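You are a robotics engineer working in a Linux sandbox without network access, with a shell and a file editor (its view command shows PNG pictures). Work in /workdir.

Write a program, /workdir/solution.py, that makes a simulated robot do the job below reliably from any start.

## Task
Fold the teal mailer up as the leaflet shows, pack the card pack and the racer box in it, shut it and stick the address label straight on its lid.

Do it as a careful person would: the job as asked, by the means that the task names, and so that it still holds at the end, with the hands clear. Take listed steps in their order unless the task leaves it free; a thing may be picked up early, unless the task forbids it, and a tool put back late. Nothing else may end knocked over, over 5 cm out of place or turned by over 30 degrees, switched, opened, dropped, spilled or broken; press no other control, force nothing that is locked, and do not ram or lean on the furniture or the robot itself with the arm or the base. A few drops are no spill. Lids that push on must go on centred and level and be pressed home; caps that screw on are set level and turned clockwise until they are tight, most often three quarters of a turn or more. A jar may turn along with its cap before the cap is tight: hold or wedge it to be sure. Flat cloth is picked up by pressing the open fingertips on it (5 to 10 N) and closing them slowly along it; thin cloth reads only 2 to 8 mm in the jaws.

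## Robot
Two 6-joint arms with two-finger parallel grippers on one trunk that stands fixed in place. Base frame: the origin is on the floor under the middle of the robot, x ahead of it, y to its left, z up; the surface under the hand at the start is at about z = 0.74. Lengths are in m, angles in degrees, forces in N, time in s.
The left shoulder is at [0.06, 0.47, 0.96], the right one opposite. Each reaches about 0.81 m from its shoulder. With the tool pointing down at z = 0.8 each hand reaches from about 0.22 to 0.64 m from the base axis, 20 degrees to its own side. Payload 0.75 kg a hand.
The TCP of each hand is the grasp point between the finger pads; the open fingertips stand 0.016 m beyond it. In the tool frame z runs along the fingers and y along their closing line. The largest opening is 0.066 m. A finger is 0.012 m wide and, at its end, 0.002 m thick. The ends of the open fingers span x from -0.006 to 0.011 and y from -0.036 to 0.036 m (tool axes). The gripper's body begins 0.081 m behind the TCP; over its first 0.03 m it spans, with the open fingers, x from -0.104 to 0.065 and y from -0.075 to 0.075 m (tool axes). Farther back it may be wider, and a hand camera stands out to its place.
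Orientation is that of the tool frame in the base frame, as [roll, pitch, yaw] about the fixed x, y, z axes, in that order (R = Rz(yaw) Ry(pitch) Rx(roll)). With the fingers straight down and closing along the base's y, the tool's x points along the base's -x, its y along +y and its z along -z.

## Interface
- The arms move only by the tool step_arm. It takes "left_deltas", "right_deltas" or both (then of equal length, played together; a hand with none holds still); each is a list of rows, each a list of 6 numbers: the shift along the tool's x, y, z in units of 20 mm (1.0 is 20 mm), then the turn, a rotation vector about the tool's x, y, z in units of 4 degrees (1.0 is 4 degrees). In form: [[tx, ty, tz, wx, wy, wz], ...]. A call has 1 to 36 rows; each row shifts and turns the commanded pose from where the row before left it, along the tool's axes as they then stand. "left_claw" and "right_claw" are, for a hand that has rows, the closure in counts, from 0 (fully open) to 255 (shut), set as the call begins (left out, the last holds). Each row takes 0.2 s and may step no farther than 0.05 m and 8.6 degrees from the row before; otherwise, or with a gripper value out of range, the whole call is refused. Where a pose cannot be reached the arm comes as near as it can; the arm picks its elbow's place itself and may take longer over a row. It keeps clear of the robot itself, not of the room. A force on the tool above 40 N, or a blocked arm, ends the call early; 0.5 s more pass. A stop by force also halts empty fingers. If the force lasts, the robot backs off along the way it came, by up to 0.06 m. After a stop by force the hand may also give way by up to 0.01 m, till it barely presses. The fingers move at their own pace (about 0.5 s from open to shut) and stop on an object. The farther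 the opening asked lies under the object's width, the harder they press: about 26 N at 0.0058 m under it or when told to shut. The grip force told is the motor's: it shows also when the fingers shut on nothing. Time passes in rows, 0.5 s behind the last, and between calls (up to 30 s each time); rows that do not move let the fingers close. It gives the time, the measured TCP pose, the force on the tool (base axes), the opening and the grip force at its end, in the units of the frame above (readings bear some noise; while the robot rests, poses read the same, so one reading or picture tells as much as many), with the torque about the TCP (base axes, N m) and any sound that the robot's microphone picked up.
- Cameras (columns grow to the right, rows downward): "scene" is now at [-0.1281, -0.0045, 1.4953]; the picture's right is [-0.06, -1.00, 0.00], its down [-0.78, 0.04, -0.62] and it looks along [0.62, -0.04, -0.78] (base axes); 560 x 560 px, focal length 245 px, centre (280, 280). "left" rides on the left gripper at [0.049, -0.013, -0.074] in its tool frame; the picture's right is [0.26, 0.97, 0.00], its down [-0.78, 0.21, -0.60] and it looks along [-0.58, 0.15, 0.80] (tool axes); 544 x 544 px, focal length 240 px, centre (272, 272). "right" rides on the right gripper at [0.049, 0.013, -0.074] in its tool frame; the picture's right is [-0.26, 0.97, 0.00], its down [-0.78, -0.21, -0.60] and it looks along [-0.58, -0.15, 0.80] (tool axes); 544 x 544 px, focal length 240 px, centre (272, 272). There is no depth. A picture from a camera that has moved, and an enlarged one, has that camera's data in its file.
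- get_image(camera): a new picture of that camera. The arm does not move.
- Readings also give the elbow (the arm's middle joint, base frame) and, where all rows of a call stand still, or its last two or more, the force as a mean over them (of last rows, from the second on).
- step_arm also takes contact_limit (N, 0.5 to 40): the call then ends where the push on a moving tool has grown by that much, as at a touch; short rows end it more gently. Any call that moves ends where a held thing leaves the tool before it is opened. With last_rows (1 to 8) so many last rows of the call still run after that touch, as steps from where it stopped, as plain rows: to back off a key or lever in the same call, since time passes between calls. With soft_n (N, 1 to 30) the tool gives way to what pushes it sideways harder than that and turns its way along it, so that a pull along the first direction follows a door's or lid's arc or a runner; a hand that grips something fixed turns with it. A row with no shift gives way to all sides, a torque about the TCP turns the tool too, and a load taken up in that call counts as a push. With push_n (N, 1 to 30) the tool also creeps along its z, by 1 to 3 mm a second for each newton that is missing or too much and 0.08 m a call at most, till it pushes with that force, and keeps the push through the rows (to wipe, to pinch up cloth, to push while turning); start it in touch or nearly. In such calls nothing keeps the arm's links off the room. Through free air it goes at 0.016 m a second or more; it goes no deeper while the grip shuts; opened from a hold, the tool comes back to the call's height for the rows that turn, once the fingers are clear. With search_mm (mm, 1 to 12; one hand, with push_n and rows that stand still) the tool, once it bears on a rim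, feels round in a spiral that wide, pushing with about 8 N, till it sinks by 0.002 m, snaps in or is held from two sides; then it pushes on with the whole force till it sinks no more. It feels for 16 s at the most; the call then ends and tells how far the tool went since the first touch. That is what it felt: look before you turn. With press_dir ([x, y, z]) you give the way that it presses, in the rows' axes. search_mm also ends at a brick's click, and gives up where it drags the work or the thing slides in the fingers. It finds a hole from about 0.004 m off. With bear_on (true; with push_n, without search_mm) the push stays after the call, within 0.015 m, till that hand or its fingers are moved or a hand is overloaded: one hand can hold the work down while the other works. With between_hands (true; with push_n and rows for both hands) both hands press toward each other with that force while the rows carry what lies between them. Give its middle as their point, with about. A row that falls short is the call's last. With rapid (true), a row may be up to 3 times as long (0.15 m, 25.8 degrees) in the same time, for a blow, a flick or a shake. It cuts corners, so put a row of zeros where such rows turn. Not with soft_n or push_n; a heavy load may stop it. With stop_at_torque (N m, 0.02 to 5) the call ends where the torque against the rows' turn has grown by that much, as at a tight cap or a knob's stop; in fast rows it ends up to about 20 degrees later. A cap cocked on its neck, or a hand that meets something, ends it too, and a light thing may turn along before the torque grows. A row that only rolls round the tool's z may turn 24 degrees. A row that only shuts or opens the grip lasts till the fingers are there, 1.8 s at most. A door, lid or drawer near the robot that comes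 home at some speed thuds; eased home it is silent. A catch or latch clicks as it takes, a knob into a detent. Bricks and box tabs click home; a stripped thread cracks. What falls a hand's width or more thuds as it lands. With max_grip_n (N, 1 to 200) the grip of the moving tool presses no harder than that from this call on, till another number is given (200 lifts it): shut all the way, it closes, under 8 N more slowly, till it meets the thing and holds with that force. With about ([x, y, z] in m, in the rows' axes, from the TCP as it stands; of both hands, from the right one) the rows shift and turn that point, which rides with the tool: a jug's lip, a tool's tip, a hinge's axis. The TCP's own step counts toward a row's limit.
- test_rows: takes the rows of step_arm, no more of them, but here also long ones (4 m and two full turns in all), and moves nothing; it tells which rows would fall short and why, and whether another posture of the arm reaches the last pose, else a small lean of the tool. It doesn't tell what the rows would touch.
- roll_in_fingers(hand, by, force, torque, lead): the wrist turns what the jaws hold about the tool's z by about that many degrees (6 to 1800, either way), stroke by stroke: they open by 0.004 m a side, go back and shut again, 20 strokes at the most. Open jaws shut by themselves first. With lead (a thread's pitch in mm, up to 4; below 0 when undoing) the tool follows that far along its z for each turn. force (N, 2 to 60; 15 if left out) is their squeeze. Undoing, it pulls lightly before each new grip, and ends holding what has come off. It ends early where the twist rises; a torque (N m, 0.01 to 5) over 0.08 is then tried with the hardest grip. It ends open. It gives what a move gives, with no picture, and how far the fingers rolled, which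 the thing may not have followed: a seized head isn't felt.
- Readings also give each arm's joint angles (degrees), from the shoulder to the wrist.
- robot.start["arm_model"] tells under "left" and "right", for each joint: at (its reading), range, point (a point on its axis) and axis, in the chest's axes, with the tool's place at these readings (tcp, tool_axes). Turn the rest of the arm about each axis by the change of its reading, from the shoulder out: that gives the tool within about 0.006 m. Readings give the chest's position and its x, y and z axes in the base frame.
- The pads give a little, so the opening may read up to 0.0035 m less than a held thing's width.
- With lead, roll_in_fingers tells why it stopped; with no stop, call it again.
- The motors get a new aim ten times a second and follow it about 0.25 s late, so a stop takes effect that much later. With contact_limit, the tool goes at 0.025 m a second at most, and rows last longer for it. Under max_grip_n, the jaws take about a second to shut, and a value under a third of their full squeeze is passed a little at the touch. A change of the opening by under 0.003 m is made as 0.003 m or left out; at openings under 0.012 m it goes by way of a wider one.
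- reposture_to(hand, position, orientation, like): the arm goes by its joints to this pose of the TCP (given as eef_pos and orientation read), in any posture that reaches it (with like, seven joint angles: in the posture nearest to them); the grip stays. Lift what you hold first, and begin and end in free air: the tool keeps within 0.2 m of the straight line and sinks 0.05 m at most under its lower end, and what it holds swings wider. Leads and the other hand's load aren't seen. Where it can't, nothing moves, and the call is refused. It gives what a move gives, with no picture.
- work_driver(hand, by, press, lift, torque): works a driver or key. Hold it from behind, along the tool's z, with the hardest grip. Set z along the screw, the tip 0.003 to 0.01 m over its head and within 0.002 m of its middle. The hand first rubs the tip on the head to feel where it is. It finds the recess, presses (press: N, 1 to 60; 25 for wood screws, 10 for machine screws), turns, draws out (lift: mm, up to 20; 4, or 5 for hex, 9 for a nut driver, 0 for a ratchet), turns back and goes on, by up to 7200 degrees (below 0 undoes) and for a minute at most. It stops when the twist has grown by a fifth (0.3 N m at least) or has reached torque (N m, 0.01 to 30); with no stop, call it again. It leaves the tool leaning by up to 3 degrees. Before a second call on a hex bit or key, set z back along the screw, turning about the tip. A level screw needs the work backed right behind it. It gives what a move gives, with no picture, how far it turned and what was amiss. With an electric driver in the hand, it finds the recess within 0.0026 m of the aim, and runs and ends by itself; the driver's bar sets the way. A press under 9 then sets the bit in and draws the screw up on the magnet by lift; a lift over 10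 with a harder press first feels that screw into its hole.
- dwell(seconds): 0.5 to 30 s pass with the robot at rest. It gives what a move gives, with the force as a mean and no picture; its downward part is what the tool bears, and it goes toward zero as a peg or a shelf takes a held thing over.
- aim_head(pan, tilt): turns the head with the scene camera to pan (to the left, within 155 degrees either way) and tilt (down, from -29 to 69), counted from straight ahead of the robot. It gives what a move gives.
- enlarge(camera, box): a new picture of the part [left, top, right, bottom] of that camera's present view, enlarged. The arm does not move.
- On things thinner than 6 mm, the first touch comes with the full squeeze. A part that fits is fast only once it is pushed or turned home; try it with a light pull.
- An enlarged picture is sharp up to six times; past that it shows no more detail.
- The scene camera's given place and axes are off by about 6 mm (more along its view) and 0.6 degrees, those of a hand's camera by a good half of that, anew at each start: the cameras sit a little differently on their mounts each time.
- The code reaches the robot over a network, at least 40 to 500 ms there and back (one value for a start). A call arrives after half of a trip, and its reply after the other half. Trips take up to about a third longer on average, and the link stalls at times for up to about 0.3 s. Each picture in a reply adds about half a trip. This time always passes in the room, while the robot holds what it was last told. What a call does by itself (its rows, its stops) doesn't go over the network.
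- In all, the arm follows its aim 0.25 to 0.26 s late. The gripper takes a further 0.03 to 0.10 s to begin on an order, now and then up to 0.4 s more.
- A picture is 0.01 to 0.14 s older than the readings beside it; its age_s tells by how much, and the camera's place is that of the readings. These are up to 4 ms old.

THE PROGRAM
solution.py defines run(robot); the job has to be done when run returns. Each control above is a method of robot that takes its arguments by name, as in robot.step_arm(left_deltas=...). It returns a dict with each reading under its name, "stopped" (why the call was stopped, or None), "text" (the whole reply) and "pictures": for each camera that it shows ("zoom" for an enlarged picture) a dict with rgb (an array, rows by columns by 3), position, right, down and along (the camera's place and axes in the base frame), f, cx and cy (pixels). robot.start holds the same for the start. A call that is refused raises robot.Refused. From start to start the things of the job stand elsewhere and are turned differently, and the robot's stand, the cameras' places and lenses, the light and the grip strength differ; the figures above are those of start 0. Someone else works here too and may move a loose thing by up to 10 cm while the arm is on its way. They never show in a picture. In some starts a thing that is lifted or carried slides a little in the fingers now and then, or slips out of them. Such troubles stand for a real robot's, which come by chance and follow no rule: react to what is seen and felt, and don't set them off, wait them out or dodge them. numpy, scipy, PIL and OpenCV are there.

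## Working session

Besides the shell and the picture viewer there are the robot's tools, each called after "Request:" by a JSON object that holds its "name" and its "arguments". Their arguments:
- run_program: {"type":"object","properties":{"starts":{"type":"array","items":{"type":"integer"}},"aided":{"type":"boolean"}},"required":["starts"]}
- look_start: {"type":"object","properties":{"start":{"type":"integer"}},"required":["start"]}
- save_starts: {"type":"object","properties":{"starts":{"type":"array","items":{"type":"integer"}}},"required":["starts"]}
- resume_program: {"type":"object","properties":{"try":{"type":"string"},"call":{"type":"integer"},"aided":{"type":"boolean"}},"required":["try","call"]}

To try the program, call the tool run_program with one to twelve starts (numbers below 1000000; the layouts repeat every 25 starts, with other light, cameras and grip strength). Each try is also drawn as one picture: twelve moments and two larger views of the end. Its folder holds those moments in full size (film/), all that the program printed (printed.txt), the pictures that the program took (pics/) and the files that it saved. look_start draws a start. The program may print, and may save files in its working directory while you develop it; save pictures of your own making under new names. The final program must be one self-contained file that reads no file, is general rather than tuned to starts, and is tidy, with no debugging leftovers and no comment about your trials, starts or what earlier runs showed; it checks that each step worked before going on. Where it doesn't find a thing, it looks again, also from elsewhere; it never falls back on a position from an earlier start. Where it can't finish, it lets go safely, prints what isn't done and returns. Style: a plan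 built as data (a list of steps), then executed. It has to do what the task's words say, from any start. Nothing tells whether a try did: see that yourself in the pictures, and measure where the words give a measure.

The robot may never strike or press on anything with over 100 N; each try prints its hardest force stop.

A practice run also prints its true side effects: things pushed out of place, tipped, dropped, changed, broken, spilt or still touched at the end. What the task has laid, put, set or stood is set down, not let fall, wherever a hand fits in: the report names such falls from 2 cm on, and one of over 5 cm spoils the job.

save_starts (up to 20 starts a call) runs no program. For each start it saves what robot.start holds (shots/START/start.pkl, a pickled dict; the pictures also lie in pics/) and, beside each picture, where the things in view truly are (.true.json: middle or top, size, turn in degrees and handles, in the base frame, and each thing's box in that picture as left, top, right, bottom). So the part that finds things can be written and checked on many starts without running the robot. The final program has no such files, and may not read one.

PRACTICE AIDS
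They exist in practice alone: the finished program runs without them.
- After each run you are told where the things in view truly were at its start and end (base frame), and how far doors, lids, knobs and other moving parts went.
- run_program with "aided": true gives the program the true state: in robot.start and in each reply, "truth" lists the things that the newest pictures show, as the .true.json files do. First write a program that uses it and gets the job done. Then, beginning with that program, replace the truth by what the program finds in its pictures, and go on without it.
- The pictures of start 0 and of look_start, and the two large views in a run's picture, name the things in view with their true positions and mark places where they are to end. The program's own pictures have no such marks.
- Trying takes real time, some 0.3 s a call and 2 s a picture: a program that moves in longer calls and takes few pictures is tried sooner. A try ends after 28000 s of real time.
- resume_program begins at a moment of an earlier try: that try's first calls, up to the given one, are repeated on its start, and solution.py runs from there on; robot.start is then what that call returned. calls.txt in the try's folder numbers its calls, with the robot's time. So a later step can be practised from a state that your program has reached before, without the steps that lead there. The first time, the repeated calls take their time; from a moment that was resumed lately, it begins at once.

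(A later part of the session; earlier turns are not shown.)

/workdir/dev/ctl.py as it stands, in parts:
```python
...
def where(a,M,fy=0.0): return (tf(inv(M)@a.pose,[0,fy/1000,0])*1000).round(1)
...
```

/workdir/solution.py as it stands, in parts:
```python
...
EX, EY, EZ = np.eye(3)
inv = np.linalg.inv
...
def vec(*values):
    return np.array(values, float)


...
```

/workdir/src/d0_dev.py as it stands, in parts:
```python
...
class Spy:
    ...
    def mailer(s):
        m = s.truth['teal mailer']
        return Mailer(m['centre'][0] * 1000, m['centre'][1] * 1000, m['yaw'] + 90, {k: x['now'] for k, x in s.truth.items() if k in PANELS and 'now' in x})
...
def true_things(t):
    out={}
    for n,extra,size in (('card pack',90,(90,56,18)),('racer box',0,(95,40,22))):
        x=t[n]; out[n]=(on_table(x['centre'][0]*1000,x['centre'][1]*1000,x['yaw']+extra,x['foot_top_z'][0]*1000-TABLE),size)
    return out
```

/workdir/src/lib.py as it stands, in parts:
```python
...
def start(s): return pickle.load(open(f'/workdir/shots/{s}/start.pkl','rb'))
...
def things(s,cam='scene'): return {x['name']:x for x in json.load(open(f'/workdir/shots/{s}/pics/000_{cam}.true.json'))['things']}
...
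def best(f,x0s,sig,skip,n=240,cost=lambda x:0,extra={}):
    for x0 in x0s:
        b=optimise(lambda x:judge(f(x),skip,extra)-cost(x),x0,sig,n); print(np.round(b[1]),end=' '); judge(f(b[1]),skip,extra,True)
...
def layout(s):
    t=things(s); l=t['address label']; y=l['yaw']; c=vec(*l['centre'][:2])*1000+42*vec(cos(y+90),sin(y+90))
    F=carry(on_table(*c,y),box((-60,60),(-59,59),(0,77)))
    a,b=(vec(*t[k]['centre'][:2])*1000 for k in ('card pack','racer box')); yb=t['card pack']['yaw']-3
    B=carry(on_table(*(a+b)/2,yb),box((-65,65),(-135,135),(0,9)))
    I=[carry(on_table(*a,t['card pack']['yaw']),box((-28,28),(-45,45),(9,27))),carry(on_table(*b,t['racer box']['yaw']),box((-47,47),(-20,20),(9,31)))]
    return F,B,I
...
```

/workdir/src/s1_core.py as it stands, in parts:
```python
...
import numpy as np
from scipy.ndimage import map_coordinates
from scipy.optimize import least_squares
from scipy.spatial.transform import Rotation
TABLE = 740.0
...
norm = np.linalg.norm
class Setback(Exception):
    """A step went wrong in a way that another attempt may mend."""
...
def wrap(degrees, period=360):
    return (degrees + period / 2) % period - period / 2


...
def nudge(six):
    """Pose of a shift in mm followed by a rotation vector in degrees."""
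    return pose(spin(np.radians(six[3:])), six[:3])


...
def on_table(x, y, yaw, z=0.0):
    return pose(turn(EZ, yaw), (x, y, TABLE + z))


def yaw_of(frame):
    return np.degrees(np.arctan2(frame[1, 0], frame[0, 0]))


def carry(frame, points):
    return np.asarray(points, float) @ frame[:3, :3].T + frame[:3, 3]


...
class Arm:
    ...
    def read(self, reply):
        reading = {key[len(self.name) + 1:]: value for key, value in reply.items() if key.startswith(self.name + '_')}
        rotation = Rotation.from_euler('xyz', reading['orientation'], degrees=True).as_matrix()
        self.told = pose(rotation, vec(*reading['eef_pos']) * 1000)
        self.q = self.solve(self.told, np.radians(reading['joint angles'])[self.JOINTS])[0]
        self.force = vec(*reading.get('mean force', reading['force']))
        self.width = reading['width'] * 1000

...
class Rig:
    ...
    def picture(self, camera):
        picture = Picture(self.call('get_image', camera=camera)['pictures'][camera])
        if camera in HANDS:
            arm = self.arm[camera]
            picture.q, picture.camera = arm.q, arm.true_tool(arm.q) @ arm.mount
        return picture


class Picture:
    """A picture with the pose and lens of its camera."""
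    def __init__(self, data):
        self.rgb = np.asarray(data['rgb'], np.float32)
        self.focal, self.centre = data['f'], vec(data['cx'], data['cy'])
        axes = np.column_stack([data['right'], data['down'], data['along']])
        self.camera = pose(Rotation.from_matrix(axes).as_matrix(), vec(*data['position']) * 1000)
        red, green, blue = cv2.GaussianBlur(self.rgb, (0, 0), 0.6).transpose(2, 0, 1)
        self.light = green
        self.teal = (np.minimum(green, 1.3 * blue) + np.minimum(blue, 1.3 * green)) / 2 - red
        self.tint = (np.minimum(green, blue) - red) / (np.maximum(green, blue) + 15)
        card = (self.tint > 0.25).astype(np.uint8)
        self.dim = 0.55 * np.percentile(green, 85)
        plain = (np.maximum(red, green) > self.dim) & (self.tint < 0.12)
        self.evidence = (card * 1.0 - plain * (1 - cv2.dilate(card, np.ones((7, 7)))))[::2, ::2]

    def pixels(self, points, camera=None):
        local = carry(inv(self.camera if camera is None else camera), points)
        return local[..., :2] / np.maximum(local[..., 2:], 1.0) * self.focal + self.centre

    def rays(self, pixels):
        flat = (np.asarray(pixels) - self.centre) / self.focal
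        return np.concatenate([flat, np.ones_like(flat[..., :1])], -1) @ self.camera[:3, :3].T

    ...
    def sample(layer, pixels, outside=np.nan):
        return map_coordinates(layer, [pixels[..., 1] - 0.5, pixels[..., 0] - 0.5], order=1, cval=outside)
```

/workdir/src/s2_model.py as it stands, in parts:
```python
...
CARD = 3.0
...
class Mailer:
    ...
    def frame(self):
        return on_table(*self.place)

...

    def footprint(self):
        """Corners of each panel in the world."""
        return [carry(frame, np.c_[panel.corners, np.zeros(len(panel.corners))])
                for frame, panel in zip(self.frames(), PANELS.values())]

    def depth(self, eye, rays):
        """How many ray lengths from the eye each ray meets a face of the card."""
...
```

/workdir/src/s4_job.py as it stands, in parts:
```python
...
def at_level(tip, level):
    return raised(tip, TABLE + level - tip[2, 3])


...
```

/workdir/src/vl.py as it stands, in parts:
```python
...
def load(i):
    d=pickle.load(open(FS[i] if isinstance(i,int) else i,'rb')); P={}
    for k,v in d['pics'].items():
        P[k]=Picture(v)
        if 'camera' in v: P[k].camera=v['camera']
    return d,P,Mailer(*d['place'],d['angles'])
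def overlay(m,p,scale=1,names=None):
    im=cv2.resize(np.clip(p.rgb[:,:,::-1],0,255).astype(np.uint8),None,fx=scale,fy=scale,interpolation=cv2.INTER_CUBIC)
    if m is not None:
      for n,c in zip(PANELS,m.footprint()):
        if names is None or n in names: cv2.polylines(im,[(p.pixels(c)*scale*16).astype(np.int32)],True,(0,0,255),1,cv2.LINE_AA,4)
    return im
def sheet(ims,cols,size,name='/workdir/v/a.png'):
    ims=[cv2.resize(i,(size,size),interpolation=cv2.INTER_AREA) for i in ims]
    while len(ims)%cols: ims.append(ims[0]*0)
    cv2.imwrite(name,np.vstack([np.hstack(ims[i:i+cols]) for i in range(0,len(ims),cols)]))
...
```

View /workdir/v/a.png

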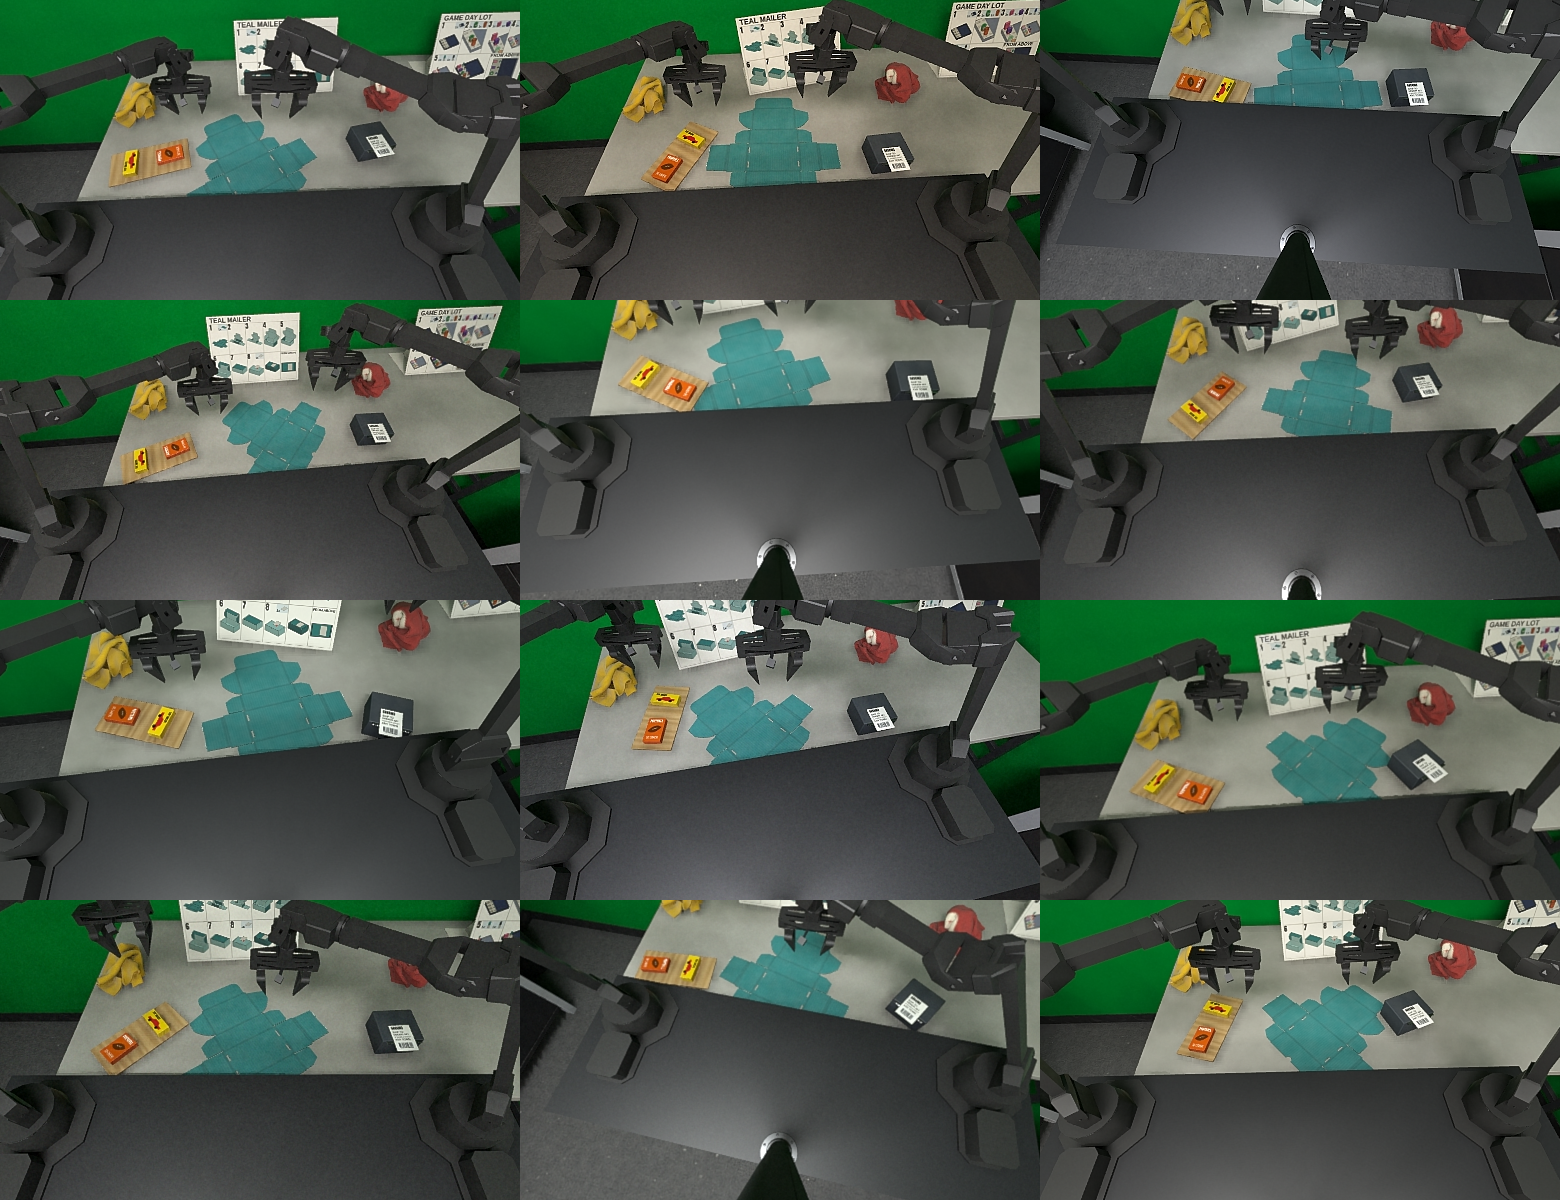

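```bash
cd /workdir/src; cat > v4.py <<'E'
from vl import *
out={}
for s in range(25):
  t=things(s); T=true_things(t); F,B,I=layout(s)
  for cam in ('scene','left','right'):
    p=Picture(start(s)['pictures'][cam]); hsv=cv2.cvtColor(cv2.GaussianBlur(p.rgb,(0,0),.6)/255,cv2.COLOR_RGB2HSV); hsv[...,0]=wrap(hsv[...,0])
    H,S,V=hsv.transpose(2,0,1); table=np.percentile(V[S<0.2],85) if cam=='scene' else np.percentile(V[S<0.2],85)
    def near(X,r,sel):
        c=p.pixels(X); d=carry(inv(p.camera),X)[2]
        if d<50 or (c<10).any() or (c>530).any(): return None
        yy,xx=np.mgrid[:len(H),:len(H)]; m=(np.hypot(xx-c[0],yy-c[1])<r*p.focal/d)&sel
        return m if m.sum()>8 else None
    for n,X,r,sel in (('card',carry(T['card pack'][0],(0,0,18)),45,(S>.68)&(H<30)&(H>0)&(V>.3)),('racer',carry(T['racer box'][0],(0,0,22)),45,(S>.65)&(H>42)&(H<70)&(V>.3)),
        ('board',B.mean(0),30,(S>.25)&(S<.62)&(H>20)&(H<50)),('label',vec(*t['address label']['centre'])*1000,25,V>.5),('table',vec(500,-200,740),40,(S<.25)&(V>.3))):
        m=near(X,r,sel)
        if m is not None: out.setdefault((n,cam=='scene'),[]).append([np.median(H[m]),np.median(S[m]),np.percentile(V[m],70),np.percentile(V[m],70)/table])
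    if cam=='scene':
        m=(S>.55)&(H>30)&(H<70)&(V>.35)&(p.rays(np.stack(np.mgrid[:560,:560][::-1],-1))@EZ<0)
        for n in T: 
            c=p.pixels(T[n][0][:3,3]); yy,xx=np.mgrid[:560,:560]; m&=np.hypot(xx-c[0],yy-c[1])>35
        out.setdefault(('cloth',True),[]).append([np.median(H[m]),np.median(S[m]),np.percentile(V[m],70),np.percentile(V[m],70)/table])
for k,v in out.items(): print(k,len(v),np.min(v,0),np.median(v,0),np.max(v,0))
print({k:v for k,v in things(13).items() if k in('card pack','racer box','order board')})
print([ (things(s)['card pack']['size'],things(s)['racer box']['size'])==(things(0)['card pack']['size'],things(0)['racer box']['size']) for s in range(25)].count(True))
E
python3 v4.py
```

```text
('card', True) 25 [20.32  0.83  0.62  1.24] [23.4   0.87  0.76  1.45] [24.75  0.91  0.91  1.71]
('racer', True) 25 [45.93  0.79  0.68  1.49] [49.7   0.83  0.86  1.65] [51.59  0.87  0.98  1.83]
('board', True) 25 [32.38  0.4   0.57  1.18] [37.38  0.46  0.68  1.33] [41.27  0.52  0.81  1.47]
('label', True) 25 [-165.28    0.01    0.62    1.32] [80.3   0.06  0.82  1.61] [143.45   0.12   0.96   1.89]
('table', True) 20 [36.57  0.03  0.4   0.84] [78.41  0.08  0.61  1.18] [153.3    0.18   0.77   1.29]
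('cloth', True) 25 [40.62  0.66  0.58  1.22] [45.05  0.7   0.71  1.42] [47.64  0.74  0.89  1.53]
('card', False) 25 [18.73  0.75  0.59  0.81] [21.94  0.9   0.78  1.13] [26.2   0.95  0.91  1.3 ]
('racer', False) 26 [47.01  0.75  0.7   1.01] [51.23  0.88  0.84  1.25] [57.81  0.94  0.97  1.44]
('board', False) 25 [24.17  0.37  0.54  0.77] [36.58  0.45  0.68  0.98] [46.32  0.54  0.81  1.37]
('label', False) 13 [-154.18    0.02    0.77    1.01] [72.25  0.05  0.87  1.21] [152.35   0.1    0.97   1.41]
('table', False) 25 [35.23  0.04  0.4   0.48] [72.55  0.09  0.62  0.86] [171.01   0.2    0.76   1.15]
{'card pack': {'name': 'card pack', 'centre': [0.345, 0.323, 0.758], 'size': [0.056, 0.09, 0.018], 'yaw': -6.0, 'tilt': 0, 'foot_top_z': [0.749, 0.767], 'box': [188, 292, 216, 308]}, 'racer box': {'name': 'racer box', 'centre': [0.365, 0.452, 0.76], 'size': [0.095, 0.04, 0.022], 'yaw': -13.0, 'tilt': 0, 'foot_top_z': [0.749, 0.771], 'box': [160, 283, 183, 307]}}
25
```

```bash
cd /workdir/src; cat > s2c_things.py <<'E'


# ---------------------------------------------------------------- the goods and the label

LABEL = 'address label'
SIZES = {'card pack': (90, 56, 18), 'racer box': (95, 40, 22), LABEL: (83, 59, 0)}
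HUES = {'card pack': (6, 31), 'racer box': (42, 64)}
FEEDER_TOP = 75.0
ON_THE_FLAT = np.eye(6)[[0, 1, 5]]


class Block:
    """A box-shaped thing. Its frame lies in the middle of its underside, with X along its length."""

    def __init__(self, frame, size):
        self.frame, self.size = frame, vec(*size)

    @property
    def middle(self):
        return carry(self.frame, (0, 0, self.size[2] / 2))

    def corners(self, margin=0.0):
        signs = np.array(list(itertools.product((-1, 1), (-1, 1), (0, 1))))
        return carry(self.frame, signs * (*(self.size[:2] / 2 + margin), self.size[2]))


class Stencil:
    """Where a picture has the colour of a thing (1), has some other (-1) or is too dark to tell (0)."""

    def __init__(self, picture, name):
        self.picture = picture
        hue, strength, value = picture.hsv
        if name == LABEL:
            own = (strength < 0.3) & (value > 0.8 * np.percentile(value[strength < 0.3], 99.5))
            other = np.ones_like(own)
        else:
            own = (HUES[name][0] < hue) & (hue < HUES[name][1]) & (strength > 0.66) & (value > 0.5 * picture.dim)
            other = (value > picture.dim) & (picture.tint < 0.12)
        self.count, self.patches = cv2.connectedComponents(cv2.morphologyEx(own.astype(np.uint8), cv2.MORPH_CLOSE, np.ones((3, 3))))
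        own = binary_fill_holes(self.patches)
        self.sums = np.pad(np.cumsum(np.where(own, 1.0, -1.0 * other), 1), ((0, 0), (1, 0)))

    def within(self, points):
        """The sum over the patch of the picture that these points span."""
        if carry(inv(self.picture.camera), points)[:, 2].min() < 15:
            return 0.0
        hull = cv2.convexHull(self.picture.pixels(points).astype(np.float32))[:, 0]
        sides = np.roll(hull, -1, 0) - hull
        x, y = np.moveaxis(hull + sides * np.linspace(0.0125, 0.9875, 40)[:, None, None], 2, 0)
        sums = map_coordinates(self.sums, [y - 0.5, np.clip(x, 0, self.sums.shape[1] - 1)], order=1)
        return sums.mean(0) @ sides[:, 1]

    def match(self, block):
        """Up to 1 where the colour fills the block's outline and ends there."""
        return 2 * self.within(block.corners()) - self.within(block.corners(3))

    def area(self, block):
        return cv2.contourArea(cv2.convexHull(self.picture.pixels(block.corners()).astype(np.float32)))

    def guesses(self, size, level):
        """Blocks of this size, lying at this level, that would explain one patch each."""
        eye = self.picture.camera[:3, 3]
        for patch in np.flatnonzero(np.bincount(self.patches.ravel())[1:] > 25) + 1:
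            rays = self.picture.rays(np.argwhere(self.patches == patch)[:, ::-1] + 0.5)
            spots = eye + rays * (TABLE + level + 0.7 * size[2] - eye[2]) / np.minimum(rays[:, 2:], -0.05)
            (x, y), sides, angle = cv2.minAreaRect(spots[:, :2].astype(np.float32))
            if 0.45 < max(sides) / size[0] < 1.5 and 0.4 < min(sides) / (size[1] + size[2] / 2) < 1.6 and 150 < x < 750:
                for yaw in (angle, angle + 90):
                    yield Block(on_table(x, y, wrap(yaw, 180), level), size)


def fit_block(block, stencils, freedoms, step=4.0):
    """Move a block in these ways till it matches the pictures best. Returns it and how well it matches."""
    def varied(x):
        return Block(block.frame @ nudge(x @ freedoms), block.size)

    area = sum(stencil.area(block) for stencil in stencils)
    x = np.zeros(len(freedoms))
    for size in (step, step / 4):
        result = minimize(lambda x: -sum(stencil.match(varied(x)) for stencil in stencils) / area, x, method='Nelder-Mead',
                          options={'initial_simplex': x + np.vstack([0 * x, size * np.eye(len(x))]), 'xatol': 0.1, 'fatol': 1})
        x = result.x
    return varied(x), -result.fun


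def find_thing(name, pictures):
    """Search the pictures for a thing that lies anywhere on the table, flat or on its side."""
    length, width, height = SIZES[name]
    stencils = [Stencil(picture, name) for picture in pictures]
    shapes = [(SIZES[name], FEEDER_TOP)] if name == LABEL else [(SIZES[name], 9), ((length, height, width), 0)]
    fits = [fit_block(guess, [stencil], ON_THE_FLAT) for stencil in stencils for shape in shapes
            for guess in stencil.guesses(*shape)]
    return fits
E
python3 - <<'E'
s=open('s1_core.py').read()
s=s.replace("from scipy.ndimage import map_coordinates\nfrom scipy.optimize import least_squares","from scipy.ndimage import binary_fill_holes, map_coordinates\nfrom scipy.optimize import least_squares, minimize")
s=s.replace("""        red, green, blue = cv2.GaussianBlur(self.rgb, (0, 0), 0.6).transpose(2, 0, 1)
""","""        smooth = cv2.GaussianBlur(self.rgb, (0, 0), 0.6)
        red, green, blue = smooth.transpose(2, 0, 1)
        self.hsv = cv2.cvtColor(smooth, cv2.COLOR_RGB2HSV).transpose(2, 0, 1)
""")
open('s1_core.py','w').write(s)
E
cat > v5.py <<'E'
from vl import *
def truth(t,n):
    if n==LABEL: L=t[n]; return on_table(L['centre'][0]*1000,L['centre'][1]*1000,L['yaw']+90,75)
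    return true_things(t)[n][0]
for s in range(25):
    t=things(s); p=Picture(start(s)['pictures']['scene']); row=f'{s:2d}'; t0=time.time()
    for n in SIZES:
        T=truth(t,n); fits=find_thing(n,[p]); good=[(q,b) for b,q in fits if norm((b.frame-T)[:2,3])<35 and b.size[1]==SIZES[n][1] and abs(wrap(yaw_of(b.frame)-yaw_of(T),180))<20]
        side=[q for b,q in fits if norm((b.frame-T)[:2,3])<35 and b.size[1]!=SIZES[n][1]]; bad=[q for b,q in fits if norm((b.frame-T)[:2,3])>=35]
        if good: q,b=max(good,key=lambda x:x[0]); row+=f' | {q:.2f} {(b.frame-T)[:2,3].round()} {wrap(yaw_of(b.frame)-yaw_of(T),180):.0f}'
        else: row+=' | none'
        row+=f' s{max(side,default=0):.2f} b{max(bad,default=0):.2f}'
    print(row,f'{time.time()-t0:.1f}')
E
OMP_NUM_THREADS=1 python3 v5.py
```

```text
 0 | 0.80 [-11.  -7.] -0 s1.17 b0.00 | 0.94 [-12.  -5.] -0 s0.92 b0.00 | 0.86 [-19.  -5.] -1 s0.00 b-0.30 0.3
 1 | 0.52 [-29.   3.] 0 s0.47 b0.39 | 0.96 [-13.   4.] 1 s1.05 b0.00 | 0.86 [-14.  10.] 0 s0.00 b-0.24 0.3
 2 | 1.09 [  0. -18.] -0 s1.24 b-0.08 | 1.01 [  0. -21.] 3 s0.97 b0.00 | 1.01 [ -3. -26.] -1 s0.00 b0.55 0.5
 3 | 1.00 [ 3. 16.] 1 s0.98 b0.00 | 0.65 [ 3. 15.] -2 s0.59 b0.00 | 0.94 [4. 6.] -1 s0.00 b0.10 0.3
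 4 | 1.03 [5. 8.] -0 s0.92 b0.00 | 0.51 [5. 7.] -1 s0.51 b0.19 | 1.08 [1. 4.] -1 s0.00 b-0.27 0.3
 5 | 1.11 [  7. -12.] -1 s1.73 b0.00 | 1.00 [  7. -10.] 0 s0.93 b0.00 | 0.90 [ -1. -13.] -0 s0.00 b0.26 0.3
 6 | 0.84 [ 6. -1.] -1 s1.41 b0.00 | 0.96 [4. 3.] 3 s0.96 b0.00 | 0.96 [-0.  0.] -1 s0.00 b-0.35 0.3
 7 | 0.65 [-17.   0.] -1 s0.59 b0.00 | 1.07 [-12.   1.] 2 s1.09 b0.56 | -0.32 [-13.  -2.] -1 s0.00 b0.11 0.5
 8 | 0.75 [-7.  3.] -1 s0.79 b0.00 | 1.11 [-7.  1.] 2 s1.39 b1.17 | 0.83 [-12.  13.] -0 s0.00 b0.29 0.5
 9 | 0.99 [-5.  4.] 1 s0.88 b0.00 | 0.45 [-4.  4.] 0 s0.41 b-0.14 | 0.91 [-7.  3.] -0 s0.00 b-0.35 0.3
10 | 1.04 [ 0. -2.] 1 s1.08 b0.00 | 0.98 [-1. -2.] 2 s0.95 b0.00 | 0.95 [ 1. -5.] 0 s0.00 b0.42 0.4
11 | 0.75 [-10. -14.] -1 s0.65 b0.00 | 0.57 [-10. -11.] -1 s0.57 b0.69 | 1.02 [-15.  -1.] -1 s0.00 b-0.27 0.5
12 | 0.84 [ -4. -12.] 1 s0.65 b0.00 | 1.04 [ -2. -10.] 0 s1.01 b0.00 | 0.92 [-2. -3.] 0 s0.00 b0.00 0.3
13 | 0.79 [-10. -10.] 1 s0.76 b0.00 | 0.93 [-10. -12.] 2 s1.03 b0.00 | 1.06 [-8. -3.] -1 s0.00 b0.22 0.4
14 | 0.89 [5. 8.] -0 s0.80 b0.00 | 1.04 [7. 7.] 3 s1.03 b0.00 | 0.97 [-3. -0.] -0 s0.00 b0.29 0.3
15 | 0.71 [ 4. -9.] 1 s1.35 b0.00 | 0.98 [ 3. -7.] 0 s0.92 b0.00 | 0.96 [ -0. -16.] 0 s0.00 b0.43 0.4
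16 | 0.83 [15. -3.] -0 s0.83 b0.00 | 1.16 [17. -2.] 1 s1.34 b0.00 | 1.03 [  8. -16.] -0 s0.00 b0.61 0.4
17 | 0.79 [1. 3.] -0 s0.79 b0.00 | 1.05 [4. 6.] 0 s1.28 b0.00 | 0.79 [-11.   2.] -3 s0.00 b0.15 0.3
18 | 0.92 [-5. 24.] -0 s1.78 b0.00 | 0.98 [-5. 23.] 2 s0.94 b0.00 | 0.94 [-0. 15.] 0 s0.00 b0.00 0.3
19 | 0.75 [-14. -14.] 0 s0.95 b0.00 | 0.82 [-14. -13.] 4 s0.93 b-0.03 | 1.03 [ -7. -16.] 1 s0.00 b0.33 0.5
20 | 0.76 [ -3. -13.] -1 s0.63 b0.00 | 0.58 [-6. -9.] -0 s0.53 b0.00 | 0.91 [-7.  5.] -0 s0.00 b0.14 0.3
21 | 1.02 [18. 14.] -1 s1.27 b-0.09 | 0.63 [17. 16.] -1 s0.52 b-0.03 | 0.92 [11.  7.] 1 s0.00 b-0.13 0.5
22 | 0.83 [ 0. -8.] 1 s0.72 b0.00 | 0.99 [-1. -9.] 2 s0.96 b0.00 | 1.04 [  5. -12.] -0 s0.00 b0.19 0.3
23 | 0.86 [6. 4.] 1 s0.84 b0.00 | 1.03 [7. 4.] 3 s1.12 b0.00 | 0.94 [ 8. -1.] 1 s0.00 b-0.52 0.3
24 | 0.84 [-8.  8.] 1 s0.90 b0.00 | 1.18 [-9.  6.] 2 s1.50 b0.00 | 1.05 [-7. 19.] -0 s0.00 b-0.28 0.3
```

```bash
cd /workdir/src; python3 - <<'E'
from vl import *
ims=[]
for s,n in ((7,LABEL),(17,LABEL),(1,'card pack'),(9,'racer box'),(11,'racer box'),(8,'racer box')):
    p=Picture(start(s)['pictures']['scene']); st=Stencil(p,n); c=p.pixels(vec(*things(s)[n]['centre'])*1000).astype(int); h=60
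    ev=np.diff(st.sums,axis=1); ims+=[overlay(None,p)[c[1]-h:c[1]+h,c[0]-h:c[0]+h],cv2.cvtColor(((ev+1)*127).astype(np.uint8),8)[c[1]-h:c[1]+h,c[0]-h:c[0]+h]]
sheet(ims,6,260)
E
```

```text
(no output)
```

View /workdir/v/a.png

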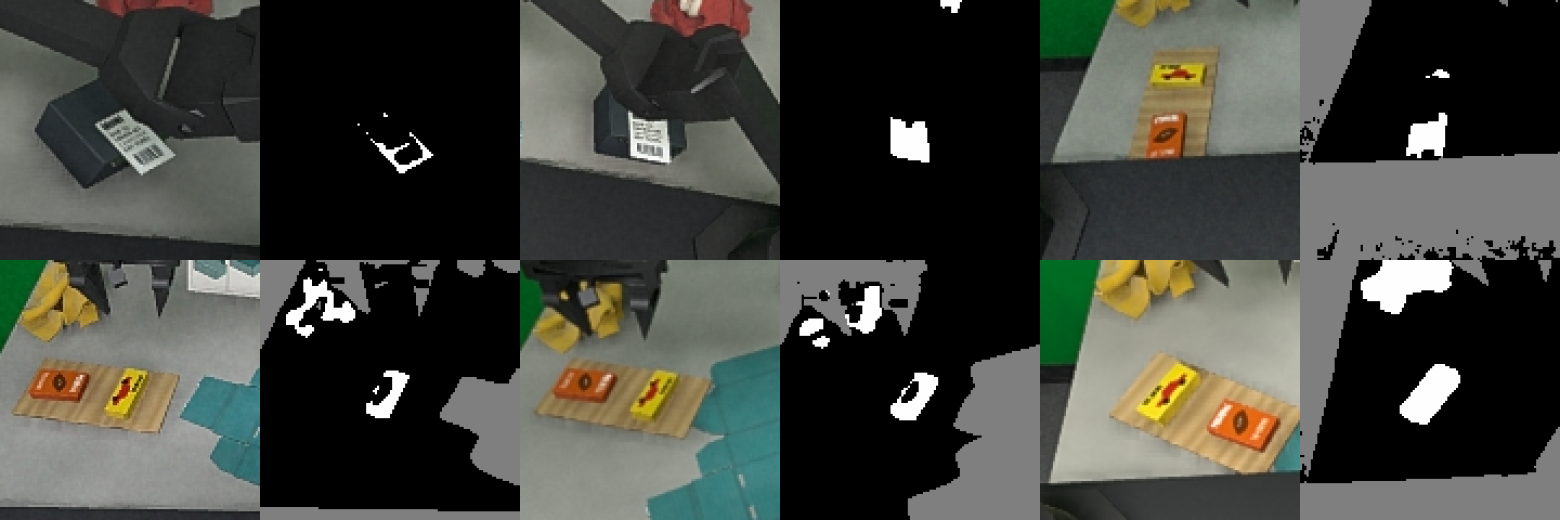

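```bash
cd /workdir/src; python3 - <<'E'
s=open('s2c_things.py').read()
old=s[s.index("        self.count, self.patches"):s.index("    def within")]
new='''        closed = cv2.morphologyEx(own.astype(np.uint8), cv2.MORPH_CLOSE, np.ones((3, 3)))
        contours = cv2.findContours(closed, cv2.RETR_EXTERNAL, cv2.CHAIN_APPROX_SIMPLE)[0]
        self.patches = [cv2.convexHull(contour)[:, 0] for contour in contours if cv2.contourArea(contour) > 20]
        for patch in self.patches if name != LABEL else []:
            cv2.fillConvexPoly(closed, patch, 1)
        own = binary_fill_holes(closed)
        self.sums = np.pad(np.cumsum(np.where(own, 1.0, -1.0 * other), 1), ((0, 0), (1, 0)))

'''
s=s.replace(old,new)
old=s[s.index("        for patch in np.flatnonzero"):s.index("            spots = eye")]
s=s.replace(old,"        for patch in self.patches:\n            rays = self.picture.rays(patch + 0.5)\n")
s=s.replace('''        """Up to 1 where the colour fills the block's outline and ends there."""
''','''        """The more pixels the colour fills within the block's outline, and the fewer just outside, the higher."""
''')
s=s.replace("""            if 0.45 < max(sides) / size[0] < 1.5 and 0.4 < min(sides) / (size[1] + size[2] / 2) < 1.6 and 150 < x < 750:
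                for yaw in (angle, angle + 90):
                    yield Block(on_table(x, y, wrap(yaw, 180), level), size)
""","""            if 0.45 < max(sides) / size[0] < 1.6 and 0.4 < min(sides) / (size[1] + size[2] / 2) < 1.7 and 150 < x < 750:
                for yaw in (angle, angle + 90):
                    yield Block(on_table(x, y, wrap(yaw, 180), level), size)

    def red_share(self, block):
        hue, strength, _ = self.picture.hsv
        mask = np.zeros(hue.shape, np.uint8)
        cv2.fillConvexPoly(mask, cv2.convexHull(self.picture.pixels(block.corners()).astype(np.int32)), 1)
        return (mask * (np.abs(wrap(hue)) < 20) * (strength > 0.6)).sum() / (mask.sum() + 1)
""")
s=s.replace("    area = sum(stencil.area(block) for stencil in stencils)\n","    area = 1 + sum(stencil.area(block) for stencil in stencils)\n")
s=s.replace("""        return cv2.contourArea(cv2.convexHull(self.picture.pixels(block.corners()).astype(np.float32)))
""","""        corners = np.clip(self.picture.pixels(block.corners()), 0, len(self.sums))
        return cv2.contourArea(cv2.convexHull(corners.astype(np.float32)))
""")
s=s[:s.index("def find_thing")]+'''def find_goods(name, pictures):
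    """Search two or more pictures for one of the goods, which may lie flat or on its side."""
    length, width, height = SIZES[name]
    stencils = [Stencil(picture, name) for picture in pictures]
    best, most = None, 0.35
    for shape, level in ((SIZES[name], 9), ((length, height, width), 0)):
        for guess in [guess for stencil in stencils for guess in stencil.guesses(shape, level)]:
            block, match = fit_block(guess, stencils, np.eye(6)[[0, 1, 2, 5]])
            match *= 1 if level else 0.7
            match *= 1 if name != 'racer box' or stencils[0].red_share(block) > 0.04 else 0.5
            if match > most and -8 < block.frame[2, 3] - TABLE < 75:
                best, most = block, match
    if best is None:
        raise Setback(f'the {name} is not in view')
    return best


def feeder_corners(label):
    return carry(label.frame, [(-17.5, 59, 0), (-17.5, -59, 0), (101, -59, 0), (101, 59, 0)])


def find_label(picture):
    """Search a picture for the white label on the dark top of its feeder. Its X points away from its free end."""
    cell, size = 3.0, 81
    x, y = np.meshgrid(np.arange(30, 690, cell), np.arange(-800, 300, cell), indexing='ij')
    spots = picture.pixels(np.stack([x, y, np.full_like(x, TABLE + FEEDER_TOP)], -1))
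    light = np.nan_to_num(Picture.sample(picture.rgb.min(2), spots), nan=picture.dim) / picture.dim
    light = cv2.morphologyEx(np.minimum(light, 2.5).astype(np.float32), cv2.MORPH_CLOSE, np.ones((3, 3)))
    light[np.nan_to_num(Picture.sample(picture.hsv[1], spots)) > 0.55] = 1
    best, most = None, 0.7
    for yaw in range(-90, 91, 6):
        label, shape = Block(on_table(0, 0, yaw), SIZES[LABEL]), np.zeros((size, size), np.float32)
        for corners, sign in ((feeder_corners(label), -1), (label.corners(), 1)):
            cv2.fillConvexPoly(shape, cv2.convexHull(np.round(corners[:, 1::-1] / cell + size // 2).astype(np.int32)), sign)
        shape /= np.where(shape > 0, (shape > 0).sum(), (shape < 0).sum())
        score = cv2.matchTemplate(light, shape, cv2.TM_CCORR)
        i, j = np.unravel_index(score.argmax(), score.shape)
        if score[i, j] > most:
            best, most = Block(on_table(x[i + size // 2, 0], y[0, j + size // 2], yaw, FEEDER_TOP), SIZES[LABEL]), score[i, j]
    if best is None:
        raise Setback('the label is not in view')
    best.score = most  # dev
    return best
'''
open('s2c_things.py','w').write(s)
E
cat > v5.py <<'E'
from vl import *
def truth(t,n):
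    if n==LABEL: L=t[n]; return on_table(L['centre'][0]*1000,L['centre'][1]*1000,L['yaw']+90,75)
    return true_things(t)[n][0]
if __name__=='__main__':
  for s in range(25):
    t=things(s); p=Picture(start(s)['pictures']['scene']); T=truth(t,LABEL)
    b=find_label(p); print(s,f'{b.score:.2f}',(b.frame-T)[:2,3].round(),round(wrap(yaw_of(b.frame)-yaw_of(T))),end=' | ')
  print(); CAM=pickle.load(open('/workdir/v/cam13.pkl','rb'))
  for i in (40,41,42,57,58,59):
    d,P,m=load(i); P['scene'].camera=CAM; row=str(i); t0=time.time()
    for n in HUES:
        T=truth(d['truth'],n)
        try: b=find_goods(n,[P['left'],P['scene']]); row+=f" | {n} {(b.frame-T)[:3,3].round(1)} {wrap(yaw_of(b.frame)-yaw_of(T),180):.1f} {b.size}"
        except Setback as e: row+=f' | {e}'
    print(row,f'{time.time()-t0:.1f}')
E
OMP_NUM_THREADS=1 python3 v5.py
```

```text
0 1.52 [-20.  -6.] 2 | 1 1.49 [-14.  13.] 0 | 2 1.40 [ -3. -27.] 2 | 3 1.44 [3. 7.] 4 | 4 1.46 [1. 5.] 0 | 5 1.31 [  1. -14.] 5 | 6 1.45 [-1.  0.] 2 | 7 1.53 [-12.  -2.] 4 | 8 1.35 [-11.  13.] 2 | 9 1.57 [-7.  4.] -2 | 10 1.52 [ 2. -6.] 4 | 11 1.51 [-15.  -2.] 0 | 12 1.44 [-2. -3.] 5 | 13 1.33 [-8. -2.] 3 | 14 1.50 [-2. -1.] 4 | 15 1.46 [  0. -16.] 5 | 16 1.50 [  8. -17.] 3 | 17 1.62 [-19.   2.] 1 | 18 1.56 [-1. 14.] 3 | 19 1.38 [ -6. -15.] 3 | 20 1.53 [-6.  3.] -2 | 21 1.51 [15.  4.] 2 | 22 1.45 [  5. -14.] 2 | 23 1.60 [11. -3.] 0 | 24 1.44 [-8. 19.] 0 | 
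40 | card pack [-0.8  0.3  1.6] 0.6 [90. 56. 18.] | racer box [ 3.7 -2.2  2.6] 0.4 [95. 40. 22.] 1.6
41 | card pack [ 2.9 -0.4  3.2] 0.3 [90. 56. 18.] | racer box [ 2.1 -2.3  3.1] 0.5 [95. 40. 22.] 1.8
42 | card pack [ 2.  -0.4 11. ] 0.2 [90. 56. 18.] | racer box [ 8.2 -1.   5.1] 0.6 [95. 40. 22.] 1.7
57 | card pack [ 5.5 -0.3 11.4] 1.2 [90. 56. 18.] | racer box [10.7 -1.1  5.9] -1.1 [95. 40. 22.] 1.8
58 | card pack [ 6.1 -0.1 11.2] 0.7 [90. 56. 18.] | racer box [10.5 -0.6  5.4] 0.5 [95. 40. 22.] 2.0
59 | card pack [ 5.8 -0.3 11. ] 0.9 [90. 56. 18.] | racer box [11.5 -0.8  5.6] 0.9 [95. 40. 22.] 1.9
```

```bash
cd /workdir/src; python3 - <<'E'
s=open('s2c_things.py').read()
s=s.replace('''or is too dark to tell (0)."""

    def __init__(self, picture, name):''','''or is too dark or screened to tell (0)."""

    def __init__(self, picture, name, screen=None):''')
s=s.replace("""            other = (value > picture.dim) & (picture.tint < 0.12)
""","""            other = (value > picture.dim) | (picture.tint > 0.25)
        if screen is not None:
            eye, rays = picture.camera[:3, 3], picture.rays(np.argwhere(own[::4, ::4] | True)[:, ::-1] * 4.0 + 2)
            level = eye[2] + rays[:, 2] * np.minimum(screen.depth(eye, rays), 1e4)
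            high = cv2.resize((level > TABLE + 26).reshape(own[::4, ::4].shape).astype(np.uint8), own.shape[::-1])
            other &= high == 0
""")
s=s.replace("""        return 2 * self.within(block.corners()) - self.within(block.corners(3))
""","""        corners = block.corners()
        return (2 * self.within(corners) - self.within(block.corners(3)) + self.within(corners[1::2])) / 2
""")
s=s.replace("def find_goods(name, pictures):","def find_goods(name, pictures, mailer):").replace("[Stencil(picture, name) for picture in pictures]","[Stencil(picture, name, mailer) for picture in pictures]")
s=s.replace("best, most = None, 0.35","best, most = None, 0.25")
s=s.replace("                best, most = block, match\n","                best, most = block, match\n                best.score = match  # dev\n")
open('s2c_things.py','w').write(s)
s=open('v5.py').read()
s=s.replace("[P['left'],P['scene']])","[P['left'],P['scene']]+[P['right']]*(i>50),m)").replace("{b.size}","{b.size[1]} q{b.score:.2f}").replace("range(25)","range(0)")
open('v5.py','w').write(s)
E
OMP_NUM_THREADS=1 python3 v5.py
```

```text
40 | card pack [-0.8  0.3  1. ] 0.7 56.0 q1.02 | racer box [ 2.8 -2.   1.5] 1.7 40.0 q1.12 2.2
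41 | card pack [-1.1 -0.3  2.5] 4.6 56.0 q0.76 | racer box [ 2.7 -2.1  1.8] 0.9 40.0 q1.14 2.5
42 | card pack [-0.1 -0.1  3.9] 0.6 56.0 q0.72 | racer box [ 9.8 -1.   6. ] 0.5 40.0 q0.60 2.7
57 | card pack [1.6 0.3 1.5] 0.7 56.0 q0.63 | racer box [ 0.7 -2.   3.8] 2.4 40.0 q0.59 4.6
58 | card pack [1.3 0.5 2. ] 0.6 56.0 q0.63 | racer box [ 1.2 -0.7  1.6] -0.5 40.0 q0.58 4.9
59 | card pack [0.6 0.2 4.2] 2.8 56.0 q0.62 | racer box [ 7.1 -1.3  5. ] -0.1 40.0 q0.57 5.0
```

```bash
cd /workdir/src; python3 - <<'E'
from v5 import *
CAM=pickle.load(open('/workdir/v/cam13.pkl','rb')); ims=[]
for i,n,cams in ((41,'card pack',('left','scene')),(59,'racer box',('left','scene','right')),(40,'racer box',('left',))):
    d,P,m=load(i); P['scene'].camera=CAM; b=Block(truth(d['truth'],n),SIZES[n])
    for k in cams:
        p=P[k]; st=Stencil(p,n,m); c=np.clip(p.pixels(b.middle).astype(int),70,470); h=70
        for im in (overlay(None,p),cv2.cvtColor(((np.diff(st.sums,axis=1)+1)*127).astype(np.uint8),8)):
            im=cv2.resize(im[c[1]-h:c[1]+h,c[0]-h:c[0]+h],None,fx=3,fy=3,interpolation=0)
            for pts in (b.corners(),b.corners()[1::2]): cv2.polylines(im,[cv2.convexHull(((p.pixels(pts)-c+h)*3).astype(np.int32))],True,(255,0,255),1)
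            ims.append(im)
sheet(ims,4,380)
E
```

```text
(no output)
```

View /workdir/v/a.png

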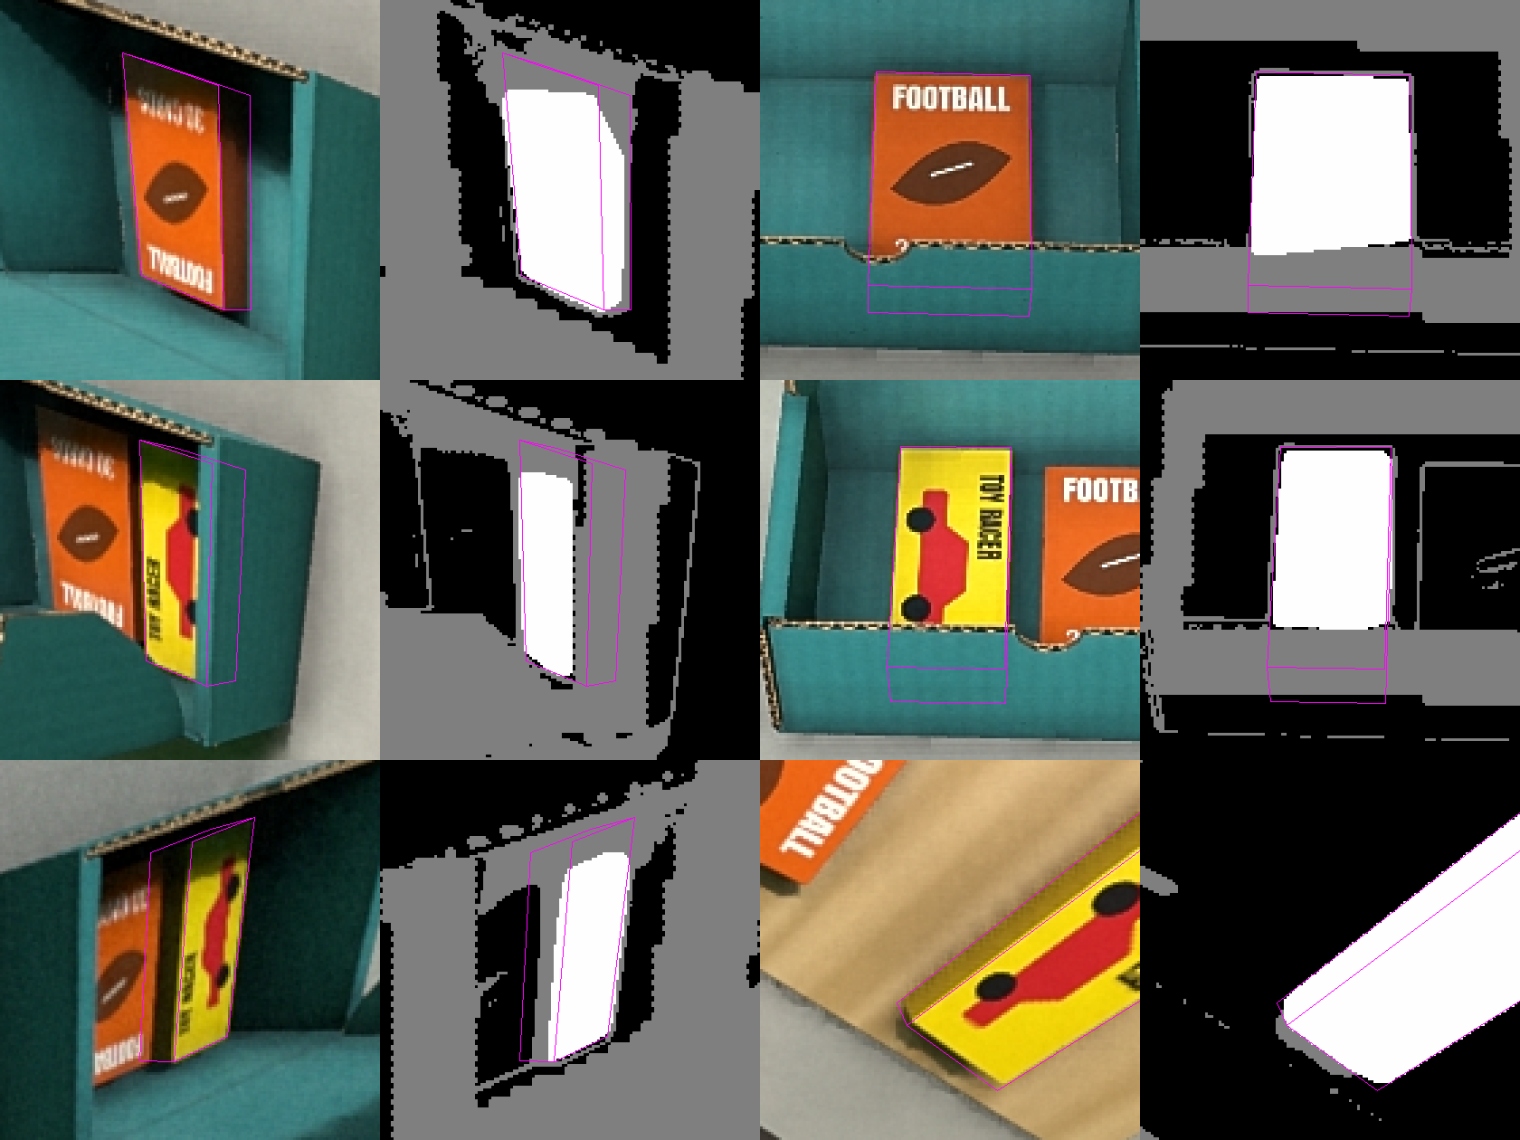

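```bash
cd /workdir/src; python3 - <<'E'
s=open('s2c_things.py').read()
old=s[s.index("        self.sums = np.pad"):s.index("    def area")]
new='''        self.all, self.own = (np.pad(np.cumsum(layer, 1), ((0, 0), (1, 0))) for layer in (np.where(own, 1.0, -1.0 * other), 1.0 * own))

    def within(self, sums, points):
        """The total of a layer, given by its running sums, over the patch of the picture that these points span."""
        hull = cv2.convexHull(self.picture.pixels(points).astype(np.float32))[:, 0]
        sides = np.roll(hull, -1, 0) - hull
        x, y = np.moveaxis(hull + sides * np.linspace(0.0125, 0.9875, 40)[:, None, None], 2, 0)
        return map_coordinates(sums, [y - 0.5, np.clip(x, 0, len(sums))], order=1).mean(0) @ sides[:, 1]

    def match(self, block):
        """The better the colour fills the block's outline, and its top above all, and the less it spills, the higher."""
        corners = block.corners()
        if carry(inv(self.picture.camera), corners)[:, 2].min() < 15:
            return 0.0
        spill = self.within(self.own, block.corners(4)) - self.within(self.own, corners)
        return (self.within(self.all, corners) + self.within(self.all, corners[1::2])) / 2 - spill

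'''
s=s.replace(old,new).replace("len(self.sums)","len(self.all)")
s=s.replace("""                best, most = block, match
""","""                best, most = block, match
""")
s=s.replace("""        raise Setback(f'the {name} is not in view')
    return best
""","""        raise Setback(f'the {name} is not in view')
    level = CARD if mailer.holds(best.middle) else BOARD if best.frame[2, 3] > TABLE + 4 else 0
    if abs(best.frame[2, 3] - TABLE - level) < 7:
        best = fit_block(Block(at_level(best.frame, level), best.size), stencils, ON_THE_FLAT, 2)[0]
    best.score = most  # dev
    return best
""").replace("                best.score = match  # dev\n","").replace("(SIZES[name], 9)","(SIZES[name], BOARD)").replace("FEEDER_TOP = 75.0","FEEDER_TOP, BOARD = 75.0, 9.0")
open('s2c_things.py','w').write(s)
s=open('s2_model.py').read()
s=s.replace("""    def footprint(self):""","""    def holds(self, point):
        return (np.abs(carry(inv(self.frame), point)[:2]) < (56, 86)).all()

    def footprint(self):""")
open('s2_model.py','w').write(s)
E
OMP_NUM_THREADS=1 python3 v5.py
```

```text
40 | card pack [-0.7  0.4  0. ] 0.6 56.0 q0.94 | racer box [-1.1 -0.7  0. ] 2.0 40.0 q1.04 2.3
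41 | card pack [ 1.5 -0.9  0. ] 2.4 56.0 q0.72 | racer box [ 0.3 -0.6  0. ] 1.3 40.0 q1.05 2.7
42 | card pack [ 2.3 -0.3  0. ] 0.6 56.0 q0.68 | racer box [-0.1 -1.   0. ] 0.2 40.0 q0.58 2.8
57 | card pack [ 2.3 -0.1  0. ] 1.4 56.0 q0.60 | racer box [ 4.3 -0.9  0. ] 0.1 40.0 q0.56 5.6
58 | card pack [2.7 0.2 0. ] 0.7 56.0 q0.60 | racer box [-0.6 -0.8  0. ] 0.5 40.0 q0.55 7.0
59 | card pack [ 0.4 -0.1  0. ] -0.1 56.0 q0.60 | racer box [ 6.7 -0.6  0. ] 0.3 40.0 q0.54 6.9
```

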